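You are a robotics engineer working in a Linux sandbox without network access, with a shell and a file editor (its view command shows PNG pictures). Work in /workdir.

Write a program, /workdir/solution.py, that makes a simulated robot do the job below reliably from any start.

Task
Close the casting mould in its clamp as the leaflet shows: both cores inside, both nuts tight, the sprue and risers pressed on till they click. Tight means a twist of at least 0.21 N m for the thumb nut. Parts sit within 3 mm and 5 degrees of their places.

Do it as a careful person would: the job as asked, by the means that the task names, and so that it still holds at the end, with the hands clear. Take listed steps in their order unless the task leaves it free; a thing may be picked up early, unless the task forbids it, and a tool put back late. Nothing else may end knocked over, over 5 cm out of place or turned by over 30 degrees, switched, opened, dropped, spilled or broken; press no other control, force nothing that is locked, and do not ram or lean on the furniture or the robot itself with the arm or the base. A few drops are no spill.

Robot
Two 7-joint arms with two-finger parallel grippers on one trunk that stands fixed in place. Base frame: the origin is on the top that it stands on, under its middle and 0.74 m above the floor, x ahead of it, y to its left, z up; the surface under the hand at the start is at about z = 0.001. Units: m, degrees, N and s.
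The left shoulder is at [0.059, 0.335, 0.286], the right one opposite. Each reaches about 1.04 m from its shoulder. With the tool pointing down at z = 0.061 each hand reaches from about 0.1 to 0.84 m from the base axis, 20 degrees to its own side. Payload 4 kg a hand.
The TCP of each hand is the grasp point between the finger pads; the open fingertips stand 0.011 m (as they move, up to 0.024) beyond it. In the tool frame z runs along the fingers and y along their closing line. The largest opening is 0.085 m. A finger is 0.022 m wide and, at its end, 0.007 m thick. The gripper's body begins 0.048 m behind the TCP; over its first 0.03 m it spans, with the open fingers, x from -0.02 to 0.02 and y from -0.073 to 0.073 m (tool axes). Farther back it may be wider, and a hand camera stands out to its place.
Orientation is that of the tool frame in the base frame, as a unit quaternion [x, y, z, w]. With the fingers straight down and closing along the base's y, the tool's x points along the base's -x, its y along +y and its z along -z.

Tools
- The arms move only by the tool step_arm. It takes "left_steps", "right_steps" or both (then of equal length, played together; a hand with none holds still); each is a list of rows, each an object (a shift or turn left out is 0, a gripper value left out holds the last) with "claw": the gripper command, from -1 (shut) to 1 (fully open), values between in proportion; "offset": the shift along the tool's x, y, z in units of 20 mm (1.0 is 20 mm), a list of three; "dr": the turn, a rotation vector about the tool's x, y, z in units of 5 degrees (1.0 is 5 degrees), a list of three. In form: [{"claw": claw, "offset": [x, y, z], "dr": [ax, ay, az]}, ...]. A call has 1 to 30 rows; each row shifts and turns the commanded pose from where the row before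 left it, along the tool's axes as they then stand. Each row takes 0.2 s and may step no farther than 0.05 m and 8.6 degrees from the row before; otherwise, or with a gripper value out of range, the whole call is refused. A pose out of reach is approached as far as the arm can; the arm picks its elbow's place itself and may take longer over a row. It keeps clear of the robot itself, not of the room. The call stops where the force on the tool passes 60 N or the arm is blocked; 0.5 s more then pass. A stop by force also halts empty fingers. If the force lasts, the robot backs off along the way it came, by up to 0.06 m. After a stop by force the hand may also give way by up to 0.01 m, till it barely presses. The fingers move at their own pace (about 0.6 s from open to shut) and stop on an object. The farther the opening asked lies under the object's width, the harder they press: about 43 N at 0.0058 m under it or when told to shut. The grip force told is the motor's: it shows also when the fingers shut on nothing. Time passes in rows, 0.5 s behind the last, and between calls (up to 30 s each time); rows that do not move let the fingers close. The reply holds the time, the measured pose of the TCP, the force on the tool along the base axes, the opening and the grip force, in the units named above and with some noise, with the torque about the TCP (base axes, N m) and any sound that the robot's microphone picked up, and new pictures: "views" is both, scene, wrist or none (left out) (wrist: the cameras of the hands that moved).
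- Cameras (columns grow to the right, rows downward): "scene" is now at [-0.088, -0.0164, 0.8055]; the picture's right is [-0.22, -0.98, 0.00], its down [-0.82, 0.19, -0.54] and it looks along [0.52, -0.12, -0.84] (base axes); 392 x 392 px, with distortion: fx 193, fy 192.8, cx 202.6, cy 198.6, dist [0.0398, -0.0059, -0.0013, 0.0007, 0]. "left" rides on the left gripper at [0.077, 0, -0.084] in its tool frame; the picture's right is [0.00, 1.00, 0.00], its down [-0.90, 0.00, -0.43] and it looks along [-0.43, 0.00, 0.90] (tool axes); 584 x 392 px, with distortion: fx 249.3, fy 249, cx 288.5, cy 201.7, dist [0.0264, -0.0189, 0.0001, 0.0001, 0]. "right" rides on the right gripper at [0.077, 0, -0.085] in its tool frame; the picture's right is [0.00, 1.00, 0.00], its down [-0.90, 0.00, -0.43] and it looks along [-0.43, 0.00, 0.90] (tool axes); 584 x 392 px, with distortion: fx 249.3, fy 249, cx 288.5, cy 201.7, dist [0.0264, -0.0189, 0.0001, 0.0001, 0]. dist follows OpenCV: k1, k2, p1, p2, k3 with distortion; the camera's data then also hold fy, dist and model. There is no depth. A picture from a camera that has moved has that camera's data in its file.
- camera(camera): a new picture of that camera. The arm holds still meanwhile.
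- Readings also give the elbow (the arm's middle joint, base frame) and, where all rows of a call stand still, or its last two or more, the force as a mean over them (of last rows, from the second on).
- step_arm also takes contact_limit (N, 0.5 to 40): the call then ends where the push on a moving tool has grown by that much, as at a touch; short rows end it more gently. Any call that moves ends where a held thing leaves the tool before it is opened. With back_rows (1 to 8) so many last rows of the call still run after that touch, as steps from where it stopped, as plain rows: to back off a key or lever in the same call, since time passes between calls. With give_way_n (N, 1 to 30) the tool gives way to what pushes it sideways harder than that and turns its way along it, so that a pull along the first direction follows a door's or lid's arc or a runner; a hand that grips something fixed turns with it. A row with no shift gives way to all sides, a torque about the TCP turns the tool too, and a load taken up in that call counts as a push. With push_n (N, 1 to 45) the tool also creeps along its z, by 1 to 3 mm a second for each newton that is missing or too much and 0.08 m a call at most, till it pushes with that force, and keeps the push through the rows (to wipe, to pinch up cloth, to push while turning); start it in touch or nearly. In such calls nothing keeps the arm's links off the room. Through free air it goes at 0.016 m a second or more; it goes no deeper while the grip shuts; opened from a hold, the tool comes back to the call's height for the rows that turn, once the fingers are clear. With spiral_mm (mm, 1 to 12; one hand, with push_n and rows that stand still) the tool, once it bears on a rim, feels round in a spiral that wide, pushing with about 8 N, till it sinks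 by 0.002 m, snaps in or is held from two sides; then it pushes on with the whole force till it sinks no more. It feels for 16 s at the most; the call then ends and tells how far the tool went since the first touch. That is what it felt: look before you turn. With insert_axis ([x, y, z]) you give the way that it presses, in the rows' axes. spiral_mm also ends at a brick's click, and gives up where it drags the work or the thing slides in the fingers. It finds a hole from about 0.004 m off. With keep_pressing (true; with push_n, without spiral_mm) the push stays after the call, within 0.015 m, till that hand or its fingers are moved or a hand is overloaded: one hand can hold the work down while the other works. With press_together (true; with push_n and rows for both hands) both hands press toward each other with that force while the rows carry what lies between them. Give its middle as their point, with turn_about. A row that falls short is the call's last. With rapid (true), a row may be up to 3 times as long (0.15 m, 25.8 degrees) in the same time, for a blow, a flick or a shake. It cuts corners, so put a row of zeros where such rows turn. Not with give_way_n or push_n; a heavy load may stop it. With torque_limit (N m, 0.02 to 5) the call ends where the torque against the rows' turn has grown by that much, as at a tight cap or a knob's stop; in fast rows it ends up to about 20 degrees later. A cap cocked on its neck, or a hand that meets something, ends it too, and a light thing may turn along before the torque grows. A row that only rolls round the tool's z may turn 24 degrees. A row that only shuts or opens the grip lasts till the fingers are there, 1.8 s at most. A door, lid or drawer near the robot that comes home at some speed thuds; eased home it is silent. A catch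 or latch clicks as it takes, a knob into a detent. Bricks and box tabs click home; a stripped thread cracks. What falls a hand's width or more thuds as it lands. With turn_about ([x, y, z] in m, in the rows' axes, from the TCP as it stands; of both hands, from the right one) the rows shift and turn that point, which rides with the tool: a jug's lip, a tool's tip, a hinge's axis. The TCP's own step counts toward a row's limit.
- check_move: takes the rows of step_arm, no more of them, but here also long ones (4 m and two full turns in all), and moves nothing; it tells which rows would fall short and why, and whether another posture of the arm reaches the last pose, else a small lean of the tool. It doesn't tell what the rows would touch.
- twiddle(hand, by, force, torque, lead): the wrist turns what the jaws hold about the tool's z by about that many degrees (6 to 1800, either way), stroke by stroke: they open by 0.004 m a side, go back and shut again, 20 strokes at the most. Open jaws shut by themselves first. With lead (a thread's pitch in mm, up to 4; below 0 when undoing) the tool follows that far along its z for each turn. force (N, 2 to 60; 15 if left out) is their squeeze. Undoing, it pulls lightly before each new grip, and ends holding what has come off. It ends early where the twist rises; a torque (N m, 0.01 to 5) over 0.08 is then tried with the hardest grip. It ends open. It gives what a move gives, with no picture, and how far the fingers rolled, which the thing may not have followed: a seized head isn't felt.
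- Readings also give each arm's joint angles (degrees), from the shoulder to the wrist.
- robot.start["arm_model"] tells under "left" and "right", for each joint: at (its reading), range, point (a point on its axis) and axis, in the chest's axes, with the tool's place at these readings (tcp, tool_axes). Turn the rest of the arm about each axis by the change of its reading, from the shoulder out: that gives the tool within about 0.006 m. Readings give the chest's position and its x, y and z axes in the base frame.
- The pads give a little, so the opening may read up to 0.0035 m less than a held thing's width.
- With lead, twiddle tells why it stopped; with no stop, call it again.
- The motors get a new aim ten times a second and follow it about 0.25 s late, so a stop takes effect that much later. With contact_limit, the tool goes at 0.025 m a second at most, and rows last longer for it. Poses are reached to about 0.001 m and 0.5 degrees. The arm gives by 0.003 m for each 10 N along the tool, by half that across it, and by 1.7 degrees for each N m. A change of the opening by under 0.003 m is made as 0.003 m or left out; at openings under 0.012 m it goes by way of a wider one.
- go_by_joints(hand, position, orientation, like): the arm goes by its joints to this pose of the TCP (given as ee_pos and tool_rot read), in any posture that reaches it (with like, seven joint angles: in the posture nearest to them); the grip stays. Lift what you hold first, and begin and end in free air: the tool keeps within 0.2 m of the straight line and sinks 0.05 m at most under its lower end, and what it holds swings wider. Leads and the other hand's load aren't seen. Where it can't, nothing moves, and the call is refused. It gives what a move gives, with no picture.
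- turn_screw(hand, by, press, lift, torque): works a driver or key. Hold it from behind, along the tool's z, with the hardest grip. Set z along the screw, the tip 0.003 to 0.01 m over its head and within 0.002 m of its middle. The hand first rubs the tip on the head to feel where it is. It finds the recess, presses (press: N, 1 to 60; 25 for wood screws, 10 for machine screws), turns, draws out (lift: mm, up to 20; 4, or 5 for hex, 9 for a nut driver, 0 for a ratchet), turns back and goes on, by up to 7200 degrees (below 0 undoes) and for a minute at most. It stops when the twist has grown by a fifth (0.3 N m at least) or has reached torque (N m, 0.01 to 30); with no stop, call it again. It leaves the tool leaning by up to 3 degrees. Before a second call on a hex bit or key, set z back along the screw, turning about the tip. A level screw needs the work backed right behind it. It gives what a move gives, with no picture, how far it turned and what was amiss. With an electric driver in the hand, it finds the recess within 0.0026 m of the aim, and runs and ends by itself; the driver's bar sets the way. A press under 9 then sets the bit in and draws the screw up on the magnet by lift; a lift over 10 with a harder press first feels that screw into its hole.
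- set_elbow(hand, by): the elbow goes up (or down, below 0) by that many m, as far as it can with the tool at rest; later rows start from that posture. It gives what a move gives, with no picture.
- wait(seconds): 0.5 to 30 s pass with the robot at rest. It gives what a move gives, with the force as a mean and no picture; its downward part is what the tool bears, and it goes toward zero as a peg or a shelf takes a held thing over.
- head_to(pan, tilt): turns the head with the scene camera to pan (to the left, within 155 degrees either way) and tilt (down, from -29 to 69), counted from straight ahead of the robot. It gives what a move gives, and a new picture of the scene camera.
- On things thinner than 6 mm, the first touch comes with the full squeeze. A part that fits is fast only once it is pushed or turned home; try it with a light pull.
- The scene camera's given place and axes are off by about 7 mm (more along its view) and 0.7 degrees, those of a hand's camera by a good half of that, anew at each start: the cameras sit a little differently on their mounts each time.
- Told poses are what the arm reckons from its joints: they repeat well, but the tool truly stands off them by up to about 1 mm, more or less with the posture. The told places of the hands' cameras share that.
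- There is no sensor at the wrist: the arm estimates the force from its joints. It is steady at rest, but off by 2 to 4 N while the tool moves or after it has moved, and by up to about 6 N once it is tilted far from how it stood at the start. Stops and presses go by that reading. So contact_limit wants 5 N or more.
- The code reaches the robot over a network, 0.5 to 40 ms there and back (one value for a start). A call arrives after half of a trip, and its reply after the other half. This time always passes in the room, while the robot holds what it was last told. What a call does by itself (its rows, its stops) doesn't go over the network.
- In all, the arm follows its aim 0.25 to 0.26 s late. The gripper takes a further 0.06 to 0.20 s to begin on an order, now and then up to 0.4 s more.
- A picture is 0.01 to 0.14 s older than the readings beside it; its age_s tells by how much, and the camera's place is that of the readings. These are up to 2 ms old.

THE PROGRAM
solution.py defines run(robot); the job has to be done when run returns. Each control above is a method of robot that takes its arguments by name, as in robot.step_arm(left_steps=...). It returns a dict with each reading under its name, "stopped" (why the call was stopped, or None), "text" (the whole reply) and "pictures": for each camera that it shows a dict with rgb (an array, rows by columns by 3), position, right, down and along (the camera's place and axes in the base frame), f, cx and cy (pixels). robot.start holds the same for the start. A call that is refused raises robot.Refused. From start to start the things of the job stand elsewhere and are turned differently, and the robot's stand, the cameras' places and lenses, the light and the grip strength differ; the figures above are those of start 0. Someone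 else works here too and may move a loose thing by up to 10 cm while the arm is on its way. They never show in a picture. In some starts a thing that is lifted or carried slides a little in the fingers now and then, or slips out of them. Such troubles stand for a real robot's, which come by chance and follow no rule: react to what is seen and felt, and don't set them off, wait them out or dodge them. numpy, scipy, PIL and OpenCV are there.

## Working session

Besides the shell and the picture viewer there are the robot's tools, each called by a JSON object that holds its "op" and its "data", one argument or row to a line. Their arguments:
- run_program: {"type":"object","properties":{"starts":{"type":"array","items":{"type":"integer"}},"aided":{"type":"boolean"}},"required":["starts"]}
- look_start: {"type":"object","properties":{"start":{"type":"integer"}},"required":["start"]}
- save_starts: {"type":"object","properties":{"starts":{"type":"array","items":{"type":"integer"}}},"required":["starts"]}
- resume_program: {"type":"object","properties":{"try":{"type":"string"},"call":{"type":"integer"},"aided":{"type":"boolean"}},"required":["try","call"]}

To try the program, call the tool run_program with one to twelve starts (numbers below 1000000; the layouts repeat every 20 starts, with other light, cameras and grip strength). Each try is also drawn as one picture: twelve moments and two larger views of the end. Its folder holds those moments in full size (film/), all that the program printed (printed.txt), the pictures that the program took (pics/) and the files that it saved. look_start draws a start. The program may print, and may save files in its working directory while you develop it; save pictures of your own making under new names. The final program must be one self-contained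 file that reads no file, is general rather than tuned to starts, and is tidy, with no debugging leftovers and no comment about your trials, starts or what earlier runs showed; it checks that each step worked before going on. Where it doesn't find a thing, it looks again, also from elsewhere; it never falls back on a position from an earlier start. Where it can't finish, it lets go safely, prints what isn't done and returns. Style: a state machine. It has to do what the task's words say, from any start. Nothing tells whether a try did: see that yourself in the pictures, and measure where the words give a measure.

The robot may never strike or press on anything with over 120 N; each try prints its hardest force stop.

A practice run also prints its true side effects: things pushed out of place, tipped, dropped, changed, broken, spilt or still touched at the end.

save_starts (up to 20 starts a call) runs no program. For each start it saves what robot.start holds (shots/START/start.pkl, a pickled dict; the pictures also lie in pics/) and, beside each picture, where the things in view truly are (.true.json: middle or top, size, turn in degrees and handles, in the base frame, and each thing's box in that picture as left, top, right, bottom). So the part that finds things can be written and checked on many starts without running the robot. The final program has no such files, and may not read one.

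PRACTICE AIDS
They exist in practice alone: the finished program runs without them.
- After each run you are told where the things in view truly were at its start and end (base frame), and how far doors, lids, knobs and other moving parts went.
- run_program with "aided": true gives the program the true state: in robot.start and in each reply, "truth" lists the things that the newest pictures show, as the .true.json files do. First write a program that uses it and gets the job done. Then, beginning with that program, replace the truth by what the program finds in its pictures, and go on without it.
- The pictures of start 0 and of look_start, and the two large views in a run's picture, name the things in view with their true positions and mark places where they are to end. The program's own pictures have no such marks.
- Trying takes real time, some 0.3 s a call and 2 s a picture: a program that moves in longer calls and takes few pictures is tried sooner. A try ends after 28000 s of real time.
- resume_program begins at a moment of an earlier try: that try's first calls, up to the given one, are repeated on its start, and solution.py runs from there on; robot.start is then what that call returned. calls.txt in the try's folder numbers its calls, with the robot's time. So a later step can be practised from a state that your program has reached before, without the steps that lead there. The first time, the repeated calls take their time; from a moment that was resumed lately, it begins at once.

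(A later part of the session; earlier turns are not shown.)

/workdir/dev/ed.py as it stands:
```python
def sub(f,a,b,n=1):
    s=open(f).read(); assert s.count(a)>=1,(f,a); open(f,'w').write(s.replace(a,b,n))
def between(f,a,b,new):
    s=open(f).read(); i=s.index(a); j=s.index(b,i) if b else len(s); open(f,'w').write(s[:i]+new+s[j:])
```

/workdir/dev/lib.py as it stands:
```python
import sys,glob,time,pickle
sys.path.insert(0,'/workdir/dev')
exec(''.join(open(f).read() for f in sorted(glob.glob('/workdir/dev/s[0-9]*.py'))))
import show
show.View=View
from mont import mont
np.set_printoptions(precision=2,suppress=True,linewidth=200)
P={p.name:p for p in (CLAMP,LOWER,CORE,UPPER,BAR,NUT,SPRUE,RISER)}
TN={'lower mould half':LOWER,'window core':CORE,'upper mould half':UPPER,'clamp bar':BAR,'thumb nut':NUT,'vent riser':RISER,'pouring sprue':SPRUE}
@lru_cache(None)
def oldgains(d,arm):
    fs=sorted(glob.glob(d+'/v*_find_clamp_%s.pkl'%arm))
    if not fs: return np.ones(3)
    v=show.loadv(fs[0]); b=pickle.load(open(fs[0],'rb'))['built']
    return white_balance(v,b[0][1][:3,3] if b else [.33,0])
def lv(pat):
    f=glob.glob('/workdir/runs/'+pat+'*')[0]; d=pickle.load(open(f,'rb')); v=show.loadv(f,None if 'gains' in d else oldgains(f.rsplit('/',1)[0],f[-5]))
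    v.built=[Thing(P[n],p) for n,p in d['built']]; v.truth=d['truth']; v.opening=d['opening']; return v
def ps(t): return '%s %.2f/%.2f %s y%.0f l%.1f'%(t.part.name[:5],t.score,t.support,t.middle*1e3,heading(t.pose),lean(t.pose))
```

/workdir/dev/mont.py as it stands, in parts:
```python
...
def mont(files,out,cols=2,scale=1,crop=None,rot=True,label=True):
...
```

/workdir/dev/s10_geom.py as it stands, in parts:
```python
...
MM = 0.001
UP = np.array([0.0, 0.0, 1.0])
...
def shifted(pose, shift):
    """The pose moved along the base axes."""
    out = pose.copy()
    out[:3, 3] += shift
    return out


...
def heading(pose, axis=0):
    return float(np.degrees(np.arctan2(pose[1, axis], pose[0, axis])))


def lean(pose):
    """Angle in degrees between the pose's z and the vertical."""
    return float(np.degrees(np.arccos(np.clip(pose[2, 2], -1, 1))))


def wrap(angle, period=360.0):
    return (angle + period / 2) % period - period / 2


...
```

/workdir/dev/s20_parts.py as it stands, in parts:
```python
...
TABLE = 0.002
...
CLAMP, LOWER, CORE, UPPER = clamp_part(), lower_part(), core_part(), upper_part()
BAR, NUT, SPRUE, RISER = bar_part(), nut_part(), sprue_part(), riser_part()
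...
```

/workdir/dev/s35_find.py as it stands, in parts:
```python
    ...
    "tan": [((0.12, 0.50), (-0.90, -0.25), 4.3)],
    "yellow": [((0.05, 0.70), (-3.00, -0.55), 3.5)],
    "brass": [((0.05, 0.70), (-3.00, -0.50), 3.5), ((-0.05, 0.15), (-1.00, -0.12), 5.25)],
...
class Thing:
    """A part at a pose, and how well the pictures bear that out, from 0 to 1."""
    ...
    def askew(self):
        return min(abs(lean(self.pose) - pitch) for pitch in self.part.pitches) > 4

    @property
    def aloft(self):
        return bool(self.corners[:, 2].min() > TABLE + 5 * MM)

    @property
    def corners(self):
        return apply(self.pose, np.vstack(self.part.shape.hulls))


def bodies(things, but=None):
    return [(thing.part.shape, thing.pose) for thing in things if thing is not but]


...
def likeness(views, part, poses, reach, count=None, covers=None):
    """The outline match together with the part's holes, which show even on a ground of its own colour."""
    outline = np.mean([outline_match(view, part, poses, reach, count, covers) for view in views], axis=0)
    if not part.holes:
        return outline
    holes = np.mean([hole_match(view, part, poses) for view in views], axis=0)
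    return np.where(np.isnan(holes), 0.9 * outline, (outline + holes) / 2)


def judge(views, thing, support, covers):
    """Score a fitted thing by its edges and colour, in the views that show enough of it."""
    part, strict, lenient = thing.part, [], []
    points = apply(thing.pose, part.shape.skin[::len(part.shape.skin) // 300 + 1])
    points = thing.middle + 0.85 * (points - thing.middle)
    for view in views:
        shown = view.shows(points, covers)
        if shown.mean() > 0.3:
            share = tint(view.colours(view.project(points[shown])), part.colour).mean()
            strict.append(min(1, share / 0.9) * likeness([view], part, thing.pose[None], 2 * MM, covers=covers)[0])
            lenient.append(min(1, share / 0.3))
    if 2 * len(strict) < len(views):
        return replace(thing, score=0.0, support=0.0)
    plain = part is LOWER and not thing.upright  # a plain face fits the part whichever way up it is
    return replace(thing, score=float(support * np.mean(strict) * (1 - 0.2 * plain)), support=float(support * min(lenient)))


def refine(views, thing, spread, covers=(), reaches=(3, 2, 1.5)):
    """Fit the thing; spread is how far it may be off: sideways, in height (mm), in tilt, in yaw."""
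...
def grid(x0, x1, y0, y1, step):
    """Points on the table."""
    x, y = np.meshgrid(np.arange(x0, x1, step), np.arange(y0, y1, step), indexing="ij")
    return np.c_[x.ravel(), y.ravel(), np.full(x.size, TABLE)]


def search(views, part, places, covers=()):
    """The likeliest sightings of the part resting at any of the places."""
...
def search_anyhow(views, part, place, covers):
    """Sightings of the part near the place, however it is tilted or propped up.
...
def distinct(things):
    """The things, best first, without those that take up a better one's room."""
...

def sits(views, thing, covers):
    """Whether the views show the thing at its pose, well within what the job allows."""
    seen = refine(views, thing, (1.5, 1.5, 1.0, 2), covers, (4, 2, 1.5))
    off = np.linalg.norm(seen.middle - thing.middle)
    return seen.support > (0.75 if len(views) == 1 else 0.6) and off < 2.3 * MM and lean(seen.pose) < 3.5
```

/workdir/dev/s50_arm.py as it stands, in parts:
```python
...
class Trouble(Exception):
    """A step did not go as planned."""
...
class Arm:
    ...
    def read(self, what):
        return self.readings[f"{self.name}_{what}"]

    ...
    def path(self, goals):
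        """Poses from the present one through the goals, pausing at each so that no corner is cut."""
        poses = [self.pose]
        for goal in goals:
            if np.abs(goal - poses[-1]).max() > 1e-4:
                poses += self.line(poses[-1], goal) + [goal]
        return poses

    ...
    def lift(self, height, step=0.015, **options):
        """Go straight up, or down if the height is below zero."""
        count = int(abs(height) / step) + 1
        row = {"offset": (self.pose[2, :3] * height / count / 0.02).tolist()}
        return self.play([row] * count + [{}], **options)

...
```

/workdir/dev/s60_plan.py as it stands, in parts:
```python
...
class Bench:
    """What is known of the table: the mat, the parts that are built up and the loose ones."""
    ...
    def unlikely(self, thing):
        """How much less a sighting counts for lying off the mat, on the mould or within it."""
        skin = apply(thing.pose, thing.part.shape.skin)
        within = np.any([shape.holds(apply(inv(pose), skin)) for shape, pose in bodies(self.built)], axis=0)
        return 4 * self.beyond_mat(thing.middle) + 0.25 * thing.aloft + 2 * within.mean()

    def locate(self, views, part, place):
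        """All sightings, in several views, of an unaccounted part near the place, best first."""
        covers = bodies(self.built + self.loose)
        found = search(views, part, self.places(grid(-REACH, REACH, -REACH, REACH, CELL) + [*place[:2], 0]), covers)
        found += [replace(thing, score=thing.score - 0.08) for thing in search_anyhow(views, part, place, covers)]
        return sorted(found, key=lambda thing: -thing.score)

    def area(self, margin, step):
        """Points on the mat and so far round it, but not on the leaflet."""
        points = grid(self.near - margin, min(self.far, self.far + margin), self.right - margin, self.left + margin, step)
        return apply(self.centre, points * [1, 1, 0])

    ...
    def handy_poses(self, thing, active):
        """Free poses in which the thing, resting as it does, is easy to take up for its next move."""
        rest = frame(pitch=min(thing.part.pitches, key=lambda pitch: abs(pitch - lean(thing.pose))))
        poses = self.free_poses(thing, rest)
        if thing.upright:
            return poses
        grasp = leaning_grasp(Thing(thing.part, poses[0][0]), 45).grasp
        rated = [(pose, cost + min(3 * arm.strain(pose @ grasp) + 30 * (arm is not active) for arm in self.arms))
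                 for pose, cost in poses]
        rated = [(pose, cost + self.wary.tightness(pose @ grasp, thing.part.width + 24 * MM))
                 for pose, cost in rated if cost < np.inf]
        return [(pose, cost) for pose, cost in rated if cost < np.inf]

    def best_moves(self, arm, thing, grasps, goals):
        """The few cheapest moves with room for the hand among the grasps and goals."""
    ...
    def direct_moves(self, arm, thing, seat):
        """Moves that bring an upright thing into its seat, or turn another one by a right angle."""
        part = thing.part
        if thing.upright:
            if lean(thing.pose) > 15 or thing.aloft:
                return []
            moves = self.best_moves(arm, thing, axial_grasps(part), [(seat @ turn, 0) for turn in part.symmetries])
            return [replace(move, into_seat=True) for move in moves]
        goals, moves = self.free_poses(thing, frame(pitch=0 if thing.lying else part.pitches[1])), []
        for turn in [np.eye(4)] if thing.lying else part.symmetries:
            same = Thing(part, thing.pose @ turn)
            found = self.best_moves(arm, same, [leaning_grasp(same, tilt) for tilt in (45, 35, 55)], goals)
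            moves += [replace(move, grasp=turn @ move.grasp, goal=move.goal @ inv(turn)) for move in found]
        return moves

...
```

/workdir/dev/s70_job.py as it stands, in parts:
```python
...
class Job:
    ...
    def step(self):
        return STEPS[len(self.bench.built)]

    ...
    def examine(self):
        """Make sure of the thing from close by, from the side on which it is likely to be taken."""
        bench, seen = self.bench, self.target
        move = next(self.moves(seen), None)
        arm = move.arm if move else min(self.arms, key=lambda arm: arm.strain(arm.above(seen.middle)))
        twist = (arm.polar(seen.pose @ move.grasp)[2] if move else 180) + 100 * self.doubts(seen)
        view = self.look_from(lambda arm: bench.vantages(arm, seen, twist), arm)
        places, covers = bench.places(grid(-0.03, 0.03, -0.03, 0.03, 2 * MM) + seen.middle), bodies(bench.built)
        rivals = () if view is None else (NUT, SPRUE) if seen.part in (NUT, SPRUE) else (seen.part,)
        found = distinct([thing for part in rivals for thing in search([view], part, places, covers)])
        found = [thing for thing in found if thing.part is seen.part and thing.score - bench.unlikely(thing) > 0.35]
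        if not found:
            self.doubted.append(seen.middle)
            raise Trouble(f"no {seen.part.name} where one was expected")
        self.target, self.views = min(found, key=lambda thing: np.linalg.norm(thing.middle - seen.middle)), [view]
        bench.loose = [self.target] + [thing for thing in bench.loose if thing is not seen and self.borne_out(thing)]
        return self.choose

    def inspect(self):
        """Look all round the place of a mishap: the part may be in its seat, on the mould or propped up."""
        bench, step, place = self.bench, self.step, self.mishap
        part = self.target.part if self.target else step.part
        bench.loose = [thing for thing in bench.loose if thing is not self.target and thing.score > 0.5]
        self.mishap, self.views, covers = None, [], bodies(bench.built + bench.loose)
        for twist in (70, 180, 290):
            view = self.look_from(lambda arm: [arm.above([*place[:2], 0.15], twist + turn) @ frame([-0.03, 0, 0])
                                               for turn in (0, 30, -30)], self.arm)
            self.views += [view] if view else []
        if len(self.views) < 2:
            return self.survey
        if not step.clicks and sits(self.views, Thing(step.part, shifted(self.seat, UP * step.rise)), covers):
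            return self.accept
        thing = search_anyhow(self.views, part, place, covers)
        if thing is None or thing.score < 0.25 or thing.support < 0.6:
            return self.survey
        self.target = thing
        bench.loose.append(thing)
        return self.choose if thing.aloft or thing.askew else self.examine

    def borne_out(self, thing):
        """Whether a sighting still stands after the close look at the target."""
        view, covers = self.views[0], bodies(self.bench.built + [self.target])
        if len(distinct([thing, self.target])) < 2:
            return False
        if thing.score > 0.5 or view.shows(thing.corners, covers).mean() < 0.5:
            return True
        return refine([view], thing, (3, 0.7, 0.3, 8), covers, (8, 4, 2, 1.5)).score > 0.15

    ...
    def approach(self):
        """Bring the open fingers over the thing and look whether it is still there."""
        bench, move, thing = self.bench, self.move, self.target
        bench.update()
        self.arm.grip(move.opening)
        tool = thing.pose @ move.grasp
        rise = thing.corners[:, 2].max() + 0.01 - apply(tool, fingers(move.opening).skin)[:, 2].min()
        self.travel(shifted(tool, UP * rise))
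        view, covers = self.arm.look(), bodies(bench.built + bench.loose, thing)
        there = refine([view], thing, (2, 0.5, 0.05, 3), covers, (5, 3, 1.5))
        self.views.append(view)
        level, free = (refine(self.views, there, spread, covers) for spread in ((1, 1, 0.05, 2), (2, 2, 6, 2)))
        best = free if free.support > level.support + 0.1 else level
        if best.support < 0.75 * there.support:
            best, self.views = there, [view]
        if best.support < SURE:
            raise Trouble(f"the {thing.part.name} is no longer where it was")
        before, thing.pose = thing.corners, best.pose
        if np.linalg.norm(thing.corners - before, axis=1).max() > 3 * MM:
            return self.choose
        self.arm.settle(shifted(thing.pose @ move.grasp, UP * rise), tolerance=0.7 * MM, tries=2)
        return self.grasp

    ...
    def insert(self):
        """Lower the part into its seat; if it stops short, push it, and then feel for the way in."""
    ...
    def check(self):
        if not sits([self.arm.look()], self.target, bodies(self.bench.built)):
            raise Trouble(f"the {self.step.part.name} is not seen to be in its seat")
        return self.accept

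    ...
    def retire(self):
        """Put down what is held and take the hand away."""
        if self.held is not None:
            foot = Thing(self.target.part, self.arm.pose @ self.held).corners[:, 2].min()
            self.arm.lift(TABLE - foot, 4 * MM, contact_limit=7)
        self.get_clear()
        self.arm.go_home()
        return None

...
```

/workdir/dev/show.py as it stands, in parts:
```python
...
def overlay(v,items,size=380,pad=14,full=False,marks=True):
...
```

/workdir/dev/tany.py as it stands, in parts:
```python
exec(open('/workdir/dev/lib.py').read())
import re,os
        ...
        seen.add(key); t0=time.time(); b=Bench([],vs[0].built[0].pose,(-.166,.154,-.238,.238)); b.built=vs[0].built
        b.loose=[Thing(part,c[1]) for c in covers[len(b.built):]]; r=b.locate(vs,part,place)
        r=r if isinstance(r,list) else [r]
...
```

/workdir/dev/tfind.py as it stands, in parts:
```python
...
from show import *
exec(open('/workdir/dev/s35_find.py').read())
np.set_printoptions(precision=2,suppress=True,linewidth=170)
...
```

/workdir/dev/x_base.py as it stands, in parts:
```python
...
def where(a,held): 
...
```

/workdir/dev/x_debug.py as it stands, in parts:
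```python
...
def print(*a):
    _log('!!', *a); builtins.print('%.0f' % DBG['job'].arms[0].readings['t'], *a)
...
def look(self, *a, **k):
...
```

```bash
cd /workdir; cat > /tmp/e5.py <<'E'
import sys; sys.path.insert(0,'/workdir/dev')
from ed import *
import os; os.chdir('/workdir/dev')
F='s35_find.py'; J='s70_job.py'; L='s60_plan.py'
sub(F,'''        return bool(self.corners[:, 2].min() > TABLE + 5 * MM)
''','''        return self.altitude > 5 * MM

    @property
    def altitude(self):
        """How far its lowest point is over the table."""
        return float(self.corners[:, 2].min() - TABLE)
''')
sub(F,'''    return replace(thing, score=float(support * np.mean(strict) * (1 - 0.2 * plain)), support=float(support * min(lenient)))
''','''    sunk = max(0, -thing.altitude / MM - 2.5)
    return replace(thing, score=float(support * np.mean(strict) * (1 - 0.2 * plain) - 0.15 * sunk),
                   support=float(support * min(lenient)))
''')
between(F,'def sits(',None,'''def seen_at(views, thing, covers):
    """The thing as the views show it at or very near its pose."""
    return refine(views, thing, (1.5, 1.5, 1.0, 2), covers, (4, 2, 1.5))


def sits(seen, seated):
    """Whether a sighting agrees with a seated part, well within what the job allows."""
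    period = seated.part.period if seated.part.period >= 90 else 1
    return (np.linalg.norm(seen.middle - seated.middle) < 2.3 * MM and lean(seen.pose) < 3.5
            and abs(wrap(heading(seen.pose) - heading(seated.pose), period)) < 4)
''')
between(J,'''        if not step.clicks and sits(self.views''','''    def borne_out''','''        seated = Thing(step.part, shifted(self.seat, UP * step.rise))
        found = bench.locate(self.views, part, place) + [seen_at(self.views, seated, covers)] * (part is step.part)
        found = [thing for thing in found if thing.score > 0.3 and thing.support > 0.65 - 0.03 * self.troubles]
        if not found:
            return self.survey
        self.target = max(found, key=lambda thing: thing.score + 0.05 * sits(thing, seated) + 0.1 * thing.aloft)
        if part is step.part and not step.clicks and sits(self.target, seated):
            return self.accept
        bench.loose.append(self.target)
        return self.choose

''')
sub(J,'''        if not sits([self.arm.look()], self.target, bodies(self.bench.built)):
''','''        seen = seen_at([self.arm.look()], self.target, bodies(self.bench.built))
        if seen.support < 0.75 or not sits(seen, self.target):
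''')
sub(J,'''        before, thing.pose = thing.corners, best.pose
''','''        if abs(thing.altitude) < 3 * MM < abs(best.altitude):
            raise Trouble(f"the {thing.part.name} does not lie as it seemed to")
        before, thing.pose = thing.corners, best.pose
''')
sub(J,'''            foot = Thing(self.target.part, self.arm.pose @ self.held).corners[:, 2].min()
            self.arm.lift(TABLE - foot, 4 * MM, contact_limit=7)
''','''            self.arm.lift(-Thing(self.target.part, self.arm.pose @ self.held).altitude, 4 * MM, contact_limit=7)
''')
sub(L,'''"""All sightings, in several views, of an unaccounted part near the place, best first."""''','''"""All sightings, in several views, of a stray part near the place; a tilted one counts for less."""''')
sub(L,'''        found += [replace(thing, score=thing.score - 0.08) for thing in search_anyhow(views, part, place, covers)]
        return sorted(found, key=lambda thing: -thing.score)
''','''        return found + [replace(thing, score=thing.score - 0.08) for thing in search_anyhow(views, part, place, covers)]
''')
between(L,'''        if thing.upright:
            if lean(thing.pose) > 15''','''            moves = self.best_moves(arm, thing, axial''','''        if thing.askew:
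            return []
        if thing.upright:
            if thing.aloft:
                return []
''')
sub(F,'''        return min(abs(lean(self.pose) - pitch) for pitch in self.part.pitches) > 4
''','''        """Whether it is far from all its ways to rest."""
        return min(abs(lean(self.pose) - pitch) for pitch in self.part.pitches) > 15 or abs(self.pose[2, 1]) > 0.26
''')
s=open('tany.py').read().replace("r=b.locate(vs,part,place)","r=sorted(b.locate(vs,part,place),key=lambda t:-t.score)"); open('tany.py','w').write(s)
E
python3 /tmp/e5.py; cat > dev/treg.py <<'E'
"""regression of the regular search on saved survey and examine views"""
exec(open('/workdir/dev/lib.py').read())
from multiprocessing import Pool
import collections
def tiltoff(t,true):
    d=abs(lean(t.pose)-true['tilt'])
    return min(d,abs(180-lean(t.pose)-true['tilt'])) if t.part is CORE else d
def one(a):
    run,f=a; v=lv(run+'/'+f); out=[]
    if not v.truth: return out
    b=Bench([],v.built[0].pose,(-.166,.154,-.238,.238)); b.built=v.built; cov=bodies(v.built)
    T=[t for t in v.truth if t['name'] in TN and t['centre'][2]<.03 and not any(np.linalg.norm(x.middle-t['centre'])<.006 for x in v.built)]
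    if 'survey' in v.name:
        places=b.places(b.area(.05,3*MM)); found=[]; t0=time.time()
        for part in (LOWER,CORE,UPPER,BAR,NUT,SPRUE,RISER):
            for t in search([v],part,places,cov): t.score-=b.unlikely(t); found.append(t)
        found=distinct(found); used=set(); out.append(('cpu','',time.time()-t0,run,f))
        for t in found:
            m=[i for i,x in enumerate(T) if TN[x['name']] is t.part and np.linalg.norm((t.middle-x['centre'])[:2])<.012 and tiltoff(t,x)<25]
            if m: used.add(m[0]); out.append(('survey',t.part.name,t.score,run,f))
            elif t.score>.25: out.append(('false',t.part.name+' l%.0f'%lean(t.pose),t.score,run,f))
        out+=[('survey',TN[x['name']].name,0,run,f) for i,x in enumerate(T) if i not in used]
    elif v.items:
        n,pose=v.items[-1]; seen=Thing(P[n],pose)
        m=[x for x in T if TN[x['name']] is seen.part and np.linalg.norm((seen.middle-x['centre'])[:2])<.012]
        if m:
            places=b.places(grid(-.03,.03,-.03,.03,2*MM)+seen.middle)
            F=[t for p in ((NUT,SPRUE) if seen.part in (NUT,SPRUE) else (seen.part,)) for t in search([v],p,places,cov)]
            F=[t for t in F if np.linalg.norm((t.middle-m[0]['centre'])[:2])<.02]
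            good=max([t.score for t in F if t.part is seen.part and tiltoff(t,m[0])<25]+[0]); bad=max([t.score for t in F if t.part is not seen.part or tiltoff(t,m[0])>=25]+[0])
            out+=[('examine',n,good,run,f),('margin',n,good-bad,run,f)]
    return out
jobs=[]
for d in sorted(sum((glob.glob('/workdir/runs/'+p) for p in sys.argv[1].split(',')),[])):
    run=d.split('/')[-1]; fs=[f.split('/')[-1] for f in sorted(glob.glob(d+'/v*'))]
    jobs+=[(run,f[:4]) for f in [f for f in fs if 'survey' in f][:1]+[f for f in fs if 'examine' in f][:18]]
with Pool(2) as p: R=sum(p.map(one,jobs),[])
D=collections.defaultdict(list)
for r in R: D[r[:2]].append(r[2:])
for k in sorted(D):
    v=sorted(D[k],reverse=k[0] in('false','cpu')); print('%-8s%-22s n%3d med %.2f '%(*k,len(v),np.median([x[0] for x in v])),' '.join('%.2f:%s/%s'%(x[0],x[1][1:3]+x[1][8:],x[2]) for x in v[:4]))
E
dev/build.sh dev; time python3 dev/treg.py '019_*,024_start1[2457],024_start19,024_start2*,024_start36'; python3 dev/tany.py '025_start21' thumb
```

```text
1938 solution.py
cpu                            n 21 med 15.16  16.85:24t12/v010 16.62:19t10/v010 16.60:19t9/v010 16.49:24t20/v010
examine clamp bar              n 18 med 0.72  0.39:19t18/v036 0.58:24t19/v038 0.59:19t2/v039 0.62:19t9/v038
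examine core                   n 41 med 1.00  0.42:24t21/v024 0.68:19t11/v017 0.70:24t20/v017 0.86:24t23/v024
examine lower mould half       n 21 med 1.00  0.92:24t21/v011 0.96:19t11/v011 0.98:19t10/v012 0.99:24t17/v011
examine riser                  n108 med 0.82  0.64:24t36/v081 0.69:24t19/v077 0.70:24t36/v094 0.71:19t11/v092
examine sprue                  n 53 med 0.88  0.28:19t7/v063 0.75:19t4/v060 0.79:24t28/v081 0.79:19t2/v061
examine thumb nut              n 37 med 0.86  0.55:24t23/v049 0.69:24t20/v041 0.78:24t22/v042 0.78:19t6/v042
examine upper mould half       n 23 med 1.00  0.88:19t11/v030 1.00:19t8/v046 1.00:19t10/v031 1.00:19t18/v030
false   core l0                n 22 med 0.30  0.48:24t22/v010 0.47:24t15/v010 0.42:19t6/v010 0.38:24t12/v010
false   core l90               n 27 med 0.35  0.43:24t14/v010 0.42:19t7/v010 0.42:19t10/v010 0.40:19t5/v010
false   riser l94              n  2 med 0.29  0.29:19t10/v010 0.28:19t8/v021
false   thumb nut l0           n  1 med 0.25  0.25:19t9/v010
margin  clamp bar              n 18 med 0.72  0.39:19t18/v036 0.58:24t19/v038 0.59:19t2/v039 0.62:19t9/v038
margin  core                   n 41 med 0.68  0.09:24t20/v017 0.23:24t21/v024 0.40:24t20/v023 0.47:19t11/v017
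margin  lower mould half       n 21 med 0.20  0.20:19t2/v011 0.20:24t15/v011 0.20:19t9/v011 0.20:19t18/v011
margin  riser                  n108 med 0.43  0.07:24t36/v081 0.11:24t36/v094 0.13:19t11/v092 0.14:24t19/v077
margin  sprue                  n 53 med 0.57  -0.10:19t7/v063 0.41:24t17/v067 0.42:19t4/v060 0.43:24t23/v068
margin  thumb nut              n 37 med 0.38  0.18:24t23/v049 0.20:19t6/v042 0.28:19t11/v042 0.31:19t2/v045
margin  upper mould half       n 23 med 0.58  0.39:19t11/v030 0.53:24t21/v030 0.55:24t22/v030 0.56:19t6/v029
survey  clamp bar              n 21 med 0.72  0.57:19t11/v010 0.60:24t17/v010 0.63:24t21/v010 0.64:19t5/v010
survey  core                   n 42 med 0.86  0.37:19t2/v010 0.51:24t21/v010 0.59:24t22/v010 0.61:19t9/v010
survey  lower mould half       n 21 med 0.79  0.50:19t10/v010 0.52:24t17/v010 0.54:19t9/v010 0.54:24t15/v010
survey  riser                  n 42 med 0.77  0.59:24t23/v010 0.59:24t20/v010 0.63:19t2/v010 0.65:19t9/v010
survey  sprue                  n 21 med 0.82  0.54:19t9/v010 0.69:19t10/v010 0.69:19t2/v010 0.74:24t15/v010
survey  thumb nut              n 42 med 0.91  0.00:19t9/v010 0.67:19t2/v010 0.77:24t23/v010 0.78:24t36/v010
survey  upper mould half       n 21 med 0.94  0.73:19t9/v010 0.73:19t11/v010 0.82:19t4/v010 0.82:24t36/v010
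start21/v095     thumb 0.85/0.91 [176.76 167.51  10.08] y18 l0.1 err [-0.8  0.5 -0.1] true tilt 0 | next ['0.48 l180 d3', '0.47 l177 d5'] 5.4s
start21/v113     thumb 0.70/0.91 [344.85 -11.02  16.1 ] y78 l90.1 err [ 0.1  0.  -1.1] true tilt 90 | next ['0.25 l90 d88', '0.19 l90 d76'] 6.2s
start21/v133     thumb 0.79/0.86 [197.12 -31.85  10.57] y-153 l179.9 err [-0.1 -0.2 -0.6] true tilt 180 | next ['0.78 l0 d3', '0.31 l26 d2'] 7.0s
start21/v143 BAD thumb 0.40/0.53 [288.37  36.35  78.96] y-62 l163.0 err [-0.4  0.7 -1. ] true tilt 180 | next ['0.33 l0 d3', '0.26 l24 d4'] 6.9s
real	5m23.029s
user	10m19.032s
sys	0m13.368s
```

```bash
cd /workdir; python3 - <<'E'
import sys; sys.path.insert(0,'/workdir/dev')
from ed import *
F='dev/s35_find.py'
sub(F,'(outline + holes) / 2)','outline + np.where(holes > outline, 0.5, 0.25) * (holes - outline))')
sub(F,'thing.altitude / MM - 2.5)','thing.altitude / MM - 1.5)'); sub(F,'0.15 * sunk','0.1 * sunk')
E
cat > /tmp/t9.py <<'E'
exec(open('/workdir/dev/lib.py').read())
ims=[]
for n in ('019_start7/v063','019_start18/v036','024_start20/v017','024_start36/v081'):
    v=lv(n); nm,pose=v.items[-1]; seen=Thing(P[nm],pose); b=Bench([],v.built[0].pose,(-.166,.154,-.238,.238)); b.built=v.built
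    F=sorted([t for p in ((NUT,SPRUE) if seen.part in (NUT,SPRUE) else (seen.part,)) for t in search([v],p,b.places(grid(-.03,.03,-.03,.03,2*MM)+seen.middle),bodies(v.built))],key=lambda t:-t.score)
    print(n,ps(seen),[ps(t) for t in F[:3]]); ims+=[show.overlay(v,[(nm,pose)],300,30,marks=False),show.overlay(v,[(F[0].part.name,F[0].pose)],300,30)]
mont(ims,'/workdir/a.png',4,rot=False)
E
python3 /tmp/t9.py; grep "target" runs/019_start7/log.txt | grep v063
```

```text
019_start7/v063 sprue 0.00/0.00 [272.89  61.15  22.12] y0 l0.0 ['sprue 0.38/0.48 [268.23  62.41  21.91] y180 l180.0', 'thumb 0.35/0.50 [272.74  61.04  10.01] y19 l0.0', 'thumb 0.30/0.46 [272.36  61.44  10.15] y-179 l180.0']
019_start18/v036 clamp 0.00/0.00 [217.07 -79.55   6.01] y157 l0.1 ['clamp 0.39/0.59 [216.4  -79.25   5.95] y157 l0.1', 'clamp 0.36/0.57 [244.71 -91.53   6.37] y157 l0.1', 'clamp 0.09/0.27 [199.28 -51.28   7.04] y90 l0.0']
024_start20/v017 core 0.00/0.00 [282.99  -8.98  13.18] y66 l0.0 ['core 0.70/0.70 [283.35  -8.63  13.42] y76 l0.0', 'core 0.60/0.64 [285.45  -9.88   8.48] y71 l90.0', 'core 0.46/0.62 [308.32 -26.94  24.49] y155 l90.0']
024_start36/v081 riser 0.00/0.00 [ 227.47 -112.83   19.31] y1 l0.1 ['riser 0.64/0.64 [ 227.46 -112.8    19.24] y1 l0.1', 'riser 0.56/0.56 [ 227.5  -114.55   19.02] y180 l180.0', 'riser 0.15/0.39 [ 228.87 -118.48    9.34] y102 l93.8']
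 666.9     target sprue 0.92 [272.9 61.1 2.1] y0.4 l0.0 cpu 1.4 v063 TRUE-est [ 0.11 -0.15 -0.12] tilt 0
```

View /workdir/a.png

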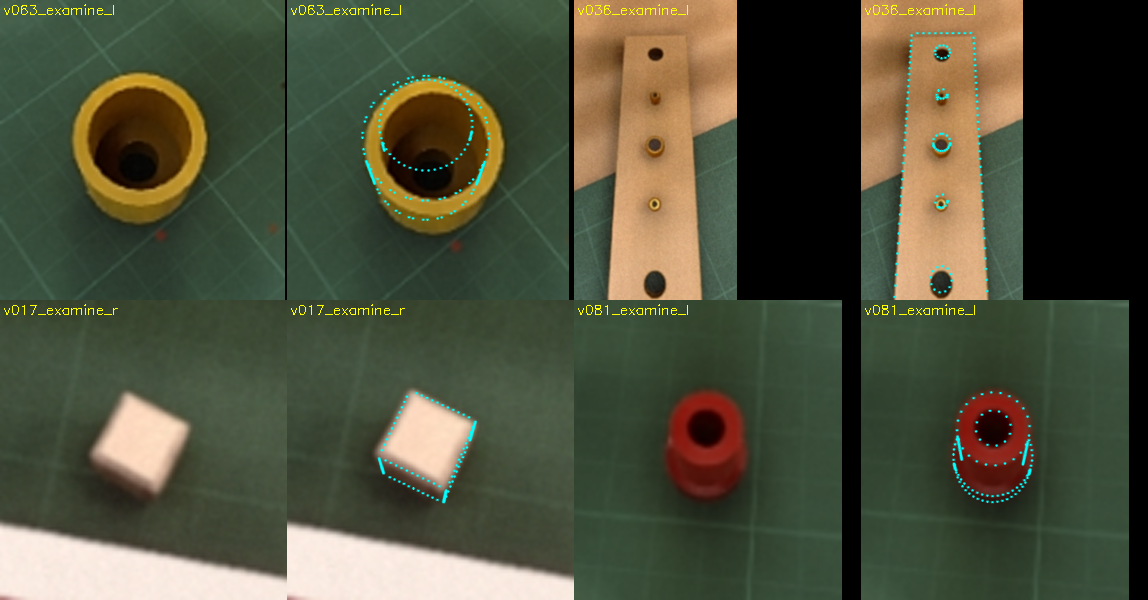

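```bash
cd /workdir; python3 - <<'E'
import sys; sys.path.insert(0,'/workdir/dev')
from ed import *
F='dev/s35_find.py'; J='dev/s70_job.py'
sub(F,'"yellow": [((0.05, 0.70), (-3.00, -0.55), 3.5)]','"yellow": [((0.05, 0.70), (-3.00, -0.55), 2.8)]')
between(J,'''        places, covers = bench.places(grid(-0.03''','''        bench.loose = [self.target] +''','''        found = bench.confirm(view, seen) if view else []
        if not found:
            self.doubted.append(seen.middle)
            raise Trouble(f"no {seen.part.name} where one was expected")
        self.target, self.views = min(found, key=lambda thing: np.linalg.norm(thing.middle - seen.middle)), [view]
''')
sub('dev/s60_plan.py','''    def locate(self''','''    def confirm(self, view, seen):
        """Sightings, in a close view, of the part that was seen there; one that agrees with that counts for more."""
        places, covers = self.places(grid(-0.03, 0.03, -0.03, 0.03, 2 * MM) + seen.middle), bodies(self.built)
        found = [thing for part in ((NUT, SPRUE) if seen.part in (NUT, SPRUE) else (seen.part,))
                 for thing in search([view], part, places, covers)]
        same = refine([view], seen, (3, 0.7, 0.3, 8), covers, (8, 4, 2, 1.5))
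        found = distinct(found + [replace(same, score=1.1 * same.score)])
        return [thing for thing in found if thing.part is seen.part and thing.score - self.unlikely(thing) > 0.35]

    def locate(self''')
E
python3 /tmp/t9.py;  python3 dev/tany.py '025_start21' thumb; grep -n -B3 -A3 "give_up" runs/025_start15/log.txt | cut -c1-420; awk '$1>195 && $1<350' runs/025_start13/log.txt | grep -v "fit1" | cut -c1-200 | head -30
```

```text
019_start7/v063 sprue 0.00/0.00 [272.89  61.15  22.12] y0 l0.0 ['sprue 0.38/0.48 [268.23  62.41  21.91] y180 l180.0', 'thumb 0.35/0.50 [272.74  61.04  10.01] y19 l0.0', 'thumb 0.30/0.46 [272.36  61.44  10.15] y-179 l180.0']
019_start18/v036 clamp 0.00/0.00 [217.07 -79.55   6.01] y157 l0.1 ['clamp 0.39/0.59 [216.4  -79.25   5.95] y157 l0.1', 'clamp 0.36/0.57 [244.71 -91.53   6.37] y157 l0.1', 'clamp 0.09/0.27 [199.28 -51.28   7.04] y90 l0.0']
024_start20/v017 core 0.00/0.00 [282.99  -8.98  13.18] y66 l0.0 ['core 0.70/0.70 [283.35  -8.63  13.42] y76 l0.0', 'core 0.60/0.64 [285.45  -9.88   8.48] y71 l90.0', 'core 0.46/0.62 [308.32 -26.94  24.49] y155 l90.0']
024_start36/v081 riser 0.00/0.00 [ 227.47 -112.83   19.31] y1 l0.1 ['riser 0.64/0.64 [ 227.46 -112.8    19.24] y1 l0.1', 'riser 0.56/0.56 [ 227.5  -114.55   19.02] y180 l180.0', 'riser 0.15/0.39 [ 228.87 -118.48    9.34] y102 l93.8']
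start21/v095     thumb 0.85/0.91 [176.76 167.51  10.08] y18 l0.1 err [-0.8  0.5 -0.1] true tilt 0 | next ['0.48 l180 d3', '0.47 l177 d5'] 5.7s
start21/v113     thumb 0.70/0.91 [344.85 -11.02  16.1 ] y78 l90.1 err [ 0.1  0.  -1.1] true tilt 90 | next ['0.25 l90 d88', '0.19 l90 d76'] 6.3s
start21/v133     thumb 0.79/0.86 [197.12 -31.85  10.57] y-153 l179.9 err [-0.1 -0.2 -0.6] true tilt 180 | next ['0.69 l0 d3', '0.40 l20 d2'] 7.3s
start21/v143 BAD thumb 0.44/0.58 [287.23  37.24  75.8 ] y7 l0.0 err [ 0.8 -0.2  2.2] true tilt 180 | next ['0.42 l180 d2', '0.25 l90 d10'] 6.8s
416- 884.1       {'push_n': 10, 'spiral_mm': 3} [290.7 -6.8 75.4] y-89.7 l179.2 F [-3.6, 1.6, 7.4] T [0.49, -0.32, -0.16] op 0.0476 48.8  the right tool went since the first touch: [0.0017, -0.0014, 0.0002]
417- 884.1     slide [-0.17 -0.04 32.74] change [-0.   -0.   -0.03] [ 0.   -0.01  0.  ] v125 TRUE-est [-0.56  0.7   4.09] tilt 180
418- 884.1 !! insert: the upper mould half did not go into its seat
419: 884.1 give_up r upper mould half
420- 887.5     SHORT [290.7 -6.8 75.4] y-89.7 l179.2 [  0.4   54.42 215.9 ] -> ['[290.7 -6.8 128.2] y-89.7 l179.2', '[304.0 162.2 128.2] y-90.3 l179.7', '[304.0 162.2 45.5] y-90.3 l179.7'] [  0.55  63.78 205.93] at [306.2 159.2 40.8] y-90.8 l180.0 [44.5, 54.5, -34.8, 82.9, 35.2, 53.7, 0.1] [0.3071, -0.0959, 0.533] ["right joints allow a turn about the tool's z of: [240.0, -190.0]"]
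421: 887.5 !! give_up: the right arm fell short of its goal (None)
422- 887.5 retire r upper mould half
423- 888.6       {'contact_limit': 7} [306.4 159.0 34.8] y-90.8 l180.0 F [0.2, -0.7, -0.9] T [0.32, -0.01, -0.3] op 0.0476 48.4  
424- 899.0 !! Not done: upper mould half not fitted; clamp bar not fitted; thumb nut not fitted; thumb nut not fitted; sprue not fitted; riser not fitted; riser not fitted; nuts not tight
 197.6     fit3 core 0.00/0.00 [337.6 5.7 22.2] y90.2 l0.1 moved [ 0.02 -1.2  -1.85] v031 TRUE-est [-32.57  40.33  -8.65] tilt 90
 197.6     fit3 core 0.29/0.46 [349.6 -44.0 37.4] y-58.6 l64.9 moved [-0.42  0.25 -0.13] v031 TRUE-est [-43.96 100.41 -17.25] tilt 90
 197.6     -> survey cpu 2.5
 197.6 survey r core
 205.8     loose riser 0.94 (439 54) l94, sprue 0.90 (443 -205) l90, core 0.89 (335 124) l0, thumb 0.85 (315 -129) l0, riser 0.84 (243 48) l94, clamp 0.81 (196 -90) l0, upper 0.78 (162 25) l0, thumb 0
 205.8 examine r core
 216.1     target core 1.00 [335.5 123.6 2.0] y27.8 l0.1 cpu 0.4 v033 TRUE-est [ 0.46 -0.58  0.47] tilt 0
 216.1 choose r core
 216.1     plan r cost 13 op 27 tw 239>219 tilt 0 seat cpu 0.2
 216.1 approach r core
 220.2     fit2 core 1.00/1.00 [335.6 123.5 1.8] y28.9 l0.1 moved [ 0.41  0.01 -0.27] v034 TRUE-est [ 0.44 -0.48  0.66] tilt 0
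 220.2     fit2 core 1.00/1.00 [335.7 123.3 1.8] y28.9 l1.0 moved [ 0.43 -0.04 -0.27] v034 TRUE-est [ 0.42 -0.44  0.66] tilt 0
 223.0 grasp r core
 224.6       {'contact_limit': 9} [336.2 123.4 39.6] y-61.2 l179.6 F [0.8, 2.2, -1.7] T [-0.29, 0.22, -0.06] op 0.0266 0.0  
 225.7     held [-0.05 -0.33 38.94] change [-0.7  -0.33 -0.01] [ 0.01 -0.02 -0.01] v035 TRUE-est [-0.12  1.01  0.64] tilt 3
 225.7 carry r core
 229.9 align r core
 229.9     slide [-0.05 -0.34 38.92] change [-0.   -0.   -0.01] [ 0.   -0.01 -0.  ] v036 TRUE-est [0.68 0.29 0.63] tilt 3
 234.2 insert r core
 236.2       {'contact_limit': 6} [338.2 7.2 62.4] y-90.2 l179.9 F [0.3, 1.9, 1.2] T [-0.36, 0.31, 0.05] op 0.0133 41.9  stopped in row 7 (right hand): the force on the tool changed by as much as was 
 236.2     over seat -0.52
 236.2 release r core
 238.4 check r core
 238.4 survey r core
 252.4     loose upper 0.98 (161 25) l0, riser 0.92 (440 55) l94, riser 0.89 (243 48) l94, sprue 0.89 (444 -204) l90, thumb 0.84 (316 -129) l0, clamp 0.81 (196 -91) l0, thumb 0.61 (295 -253) l0, core 
 252.4 examine r core
 266.6 !! examine: no core where one was expected
 266.6 recover r core
 269.0 inspect r core
 282.4     fit3 core 0.00/0.00 [337.7 -17.1 24.0] y90.2 l0.0 moved [0. 0. 0.] v043 TRUE-est [ 0.35 25.13  0.5 ] tilt 0
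```

```bash
cd /workdir; ls; ls dev; wc -l dev/s*.py dev/x_debug.py; cat dev/build.sh; nproc
```

```text
a.png
b.png
bak
dev
dev_old
m1.png
m2.png
pics
runs
shots
solution.py
start0
tab.py
ba.py
ba_left.pkl
ba_right.pkl
build.sh
col.py
ed.py
lib.py
lib0.py
lib1.py
meas.py
meas2.py
mont.py
s10_geom.py
s20_parts.py
s30_view.py
s35_find.py
s40_terrain.py
s50_arm.py
s60_plan.py
s70_job.py
show.py
st012.pkl
tany.py
tfind.py
theld.py
them.py
tmap.py
tplan.py
treg.py
x_base.py
x_data.py
x_debug.py
x_nut.py
x_phys.py
x_tip.py
x_torque.py
  162 dev/s10_geom.py
  126 dev/s20_parts.py
  122 dev/s30_view.py
  352 dev/s35_find.py
   47 dev/s40_terrain.py
  165 dev/s50_arm.py
  254 dev/s60_plan.py
  587 dev/s70_job.py
   28 dev/show.py
  129 dev/x_debug.py
 1972 total
#!/bin/bash
# usage: build.sh final | dev [state.pkl]
cd /workdir/dev
cat s[0-9]*.py > ../solution.py
if [ "$1" != final ]; then cat x_debug.py >> ../solution.py; [ -n "$2" ] && echo "RESUME = '$2'" >> ../solution.py; fi
cd ..; python3 -c "import solution" && wc -l solution.py
2
```

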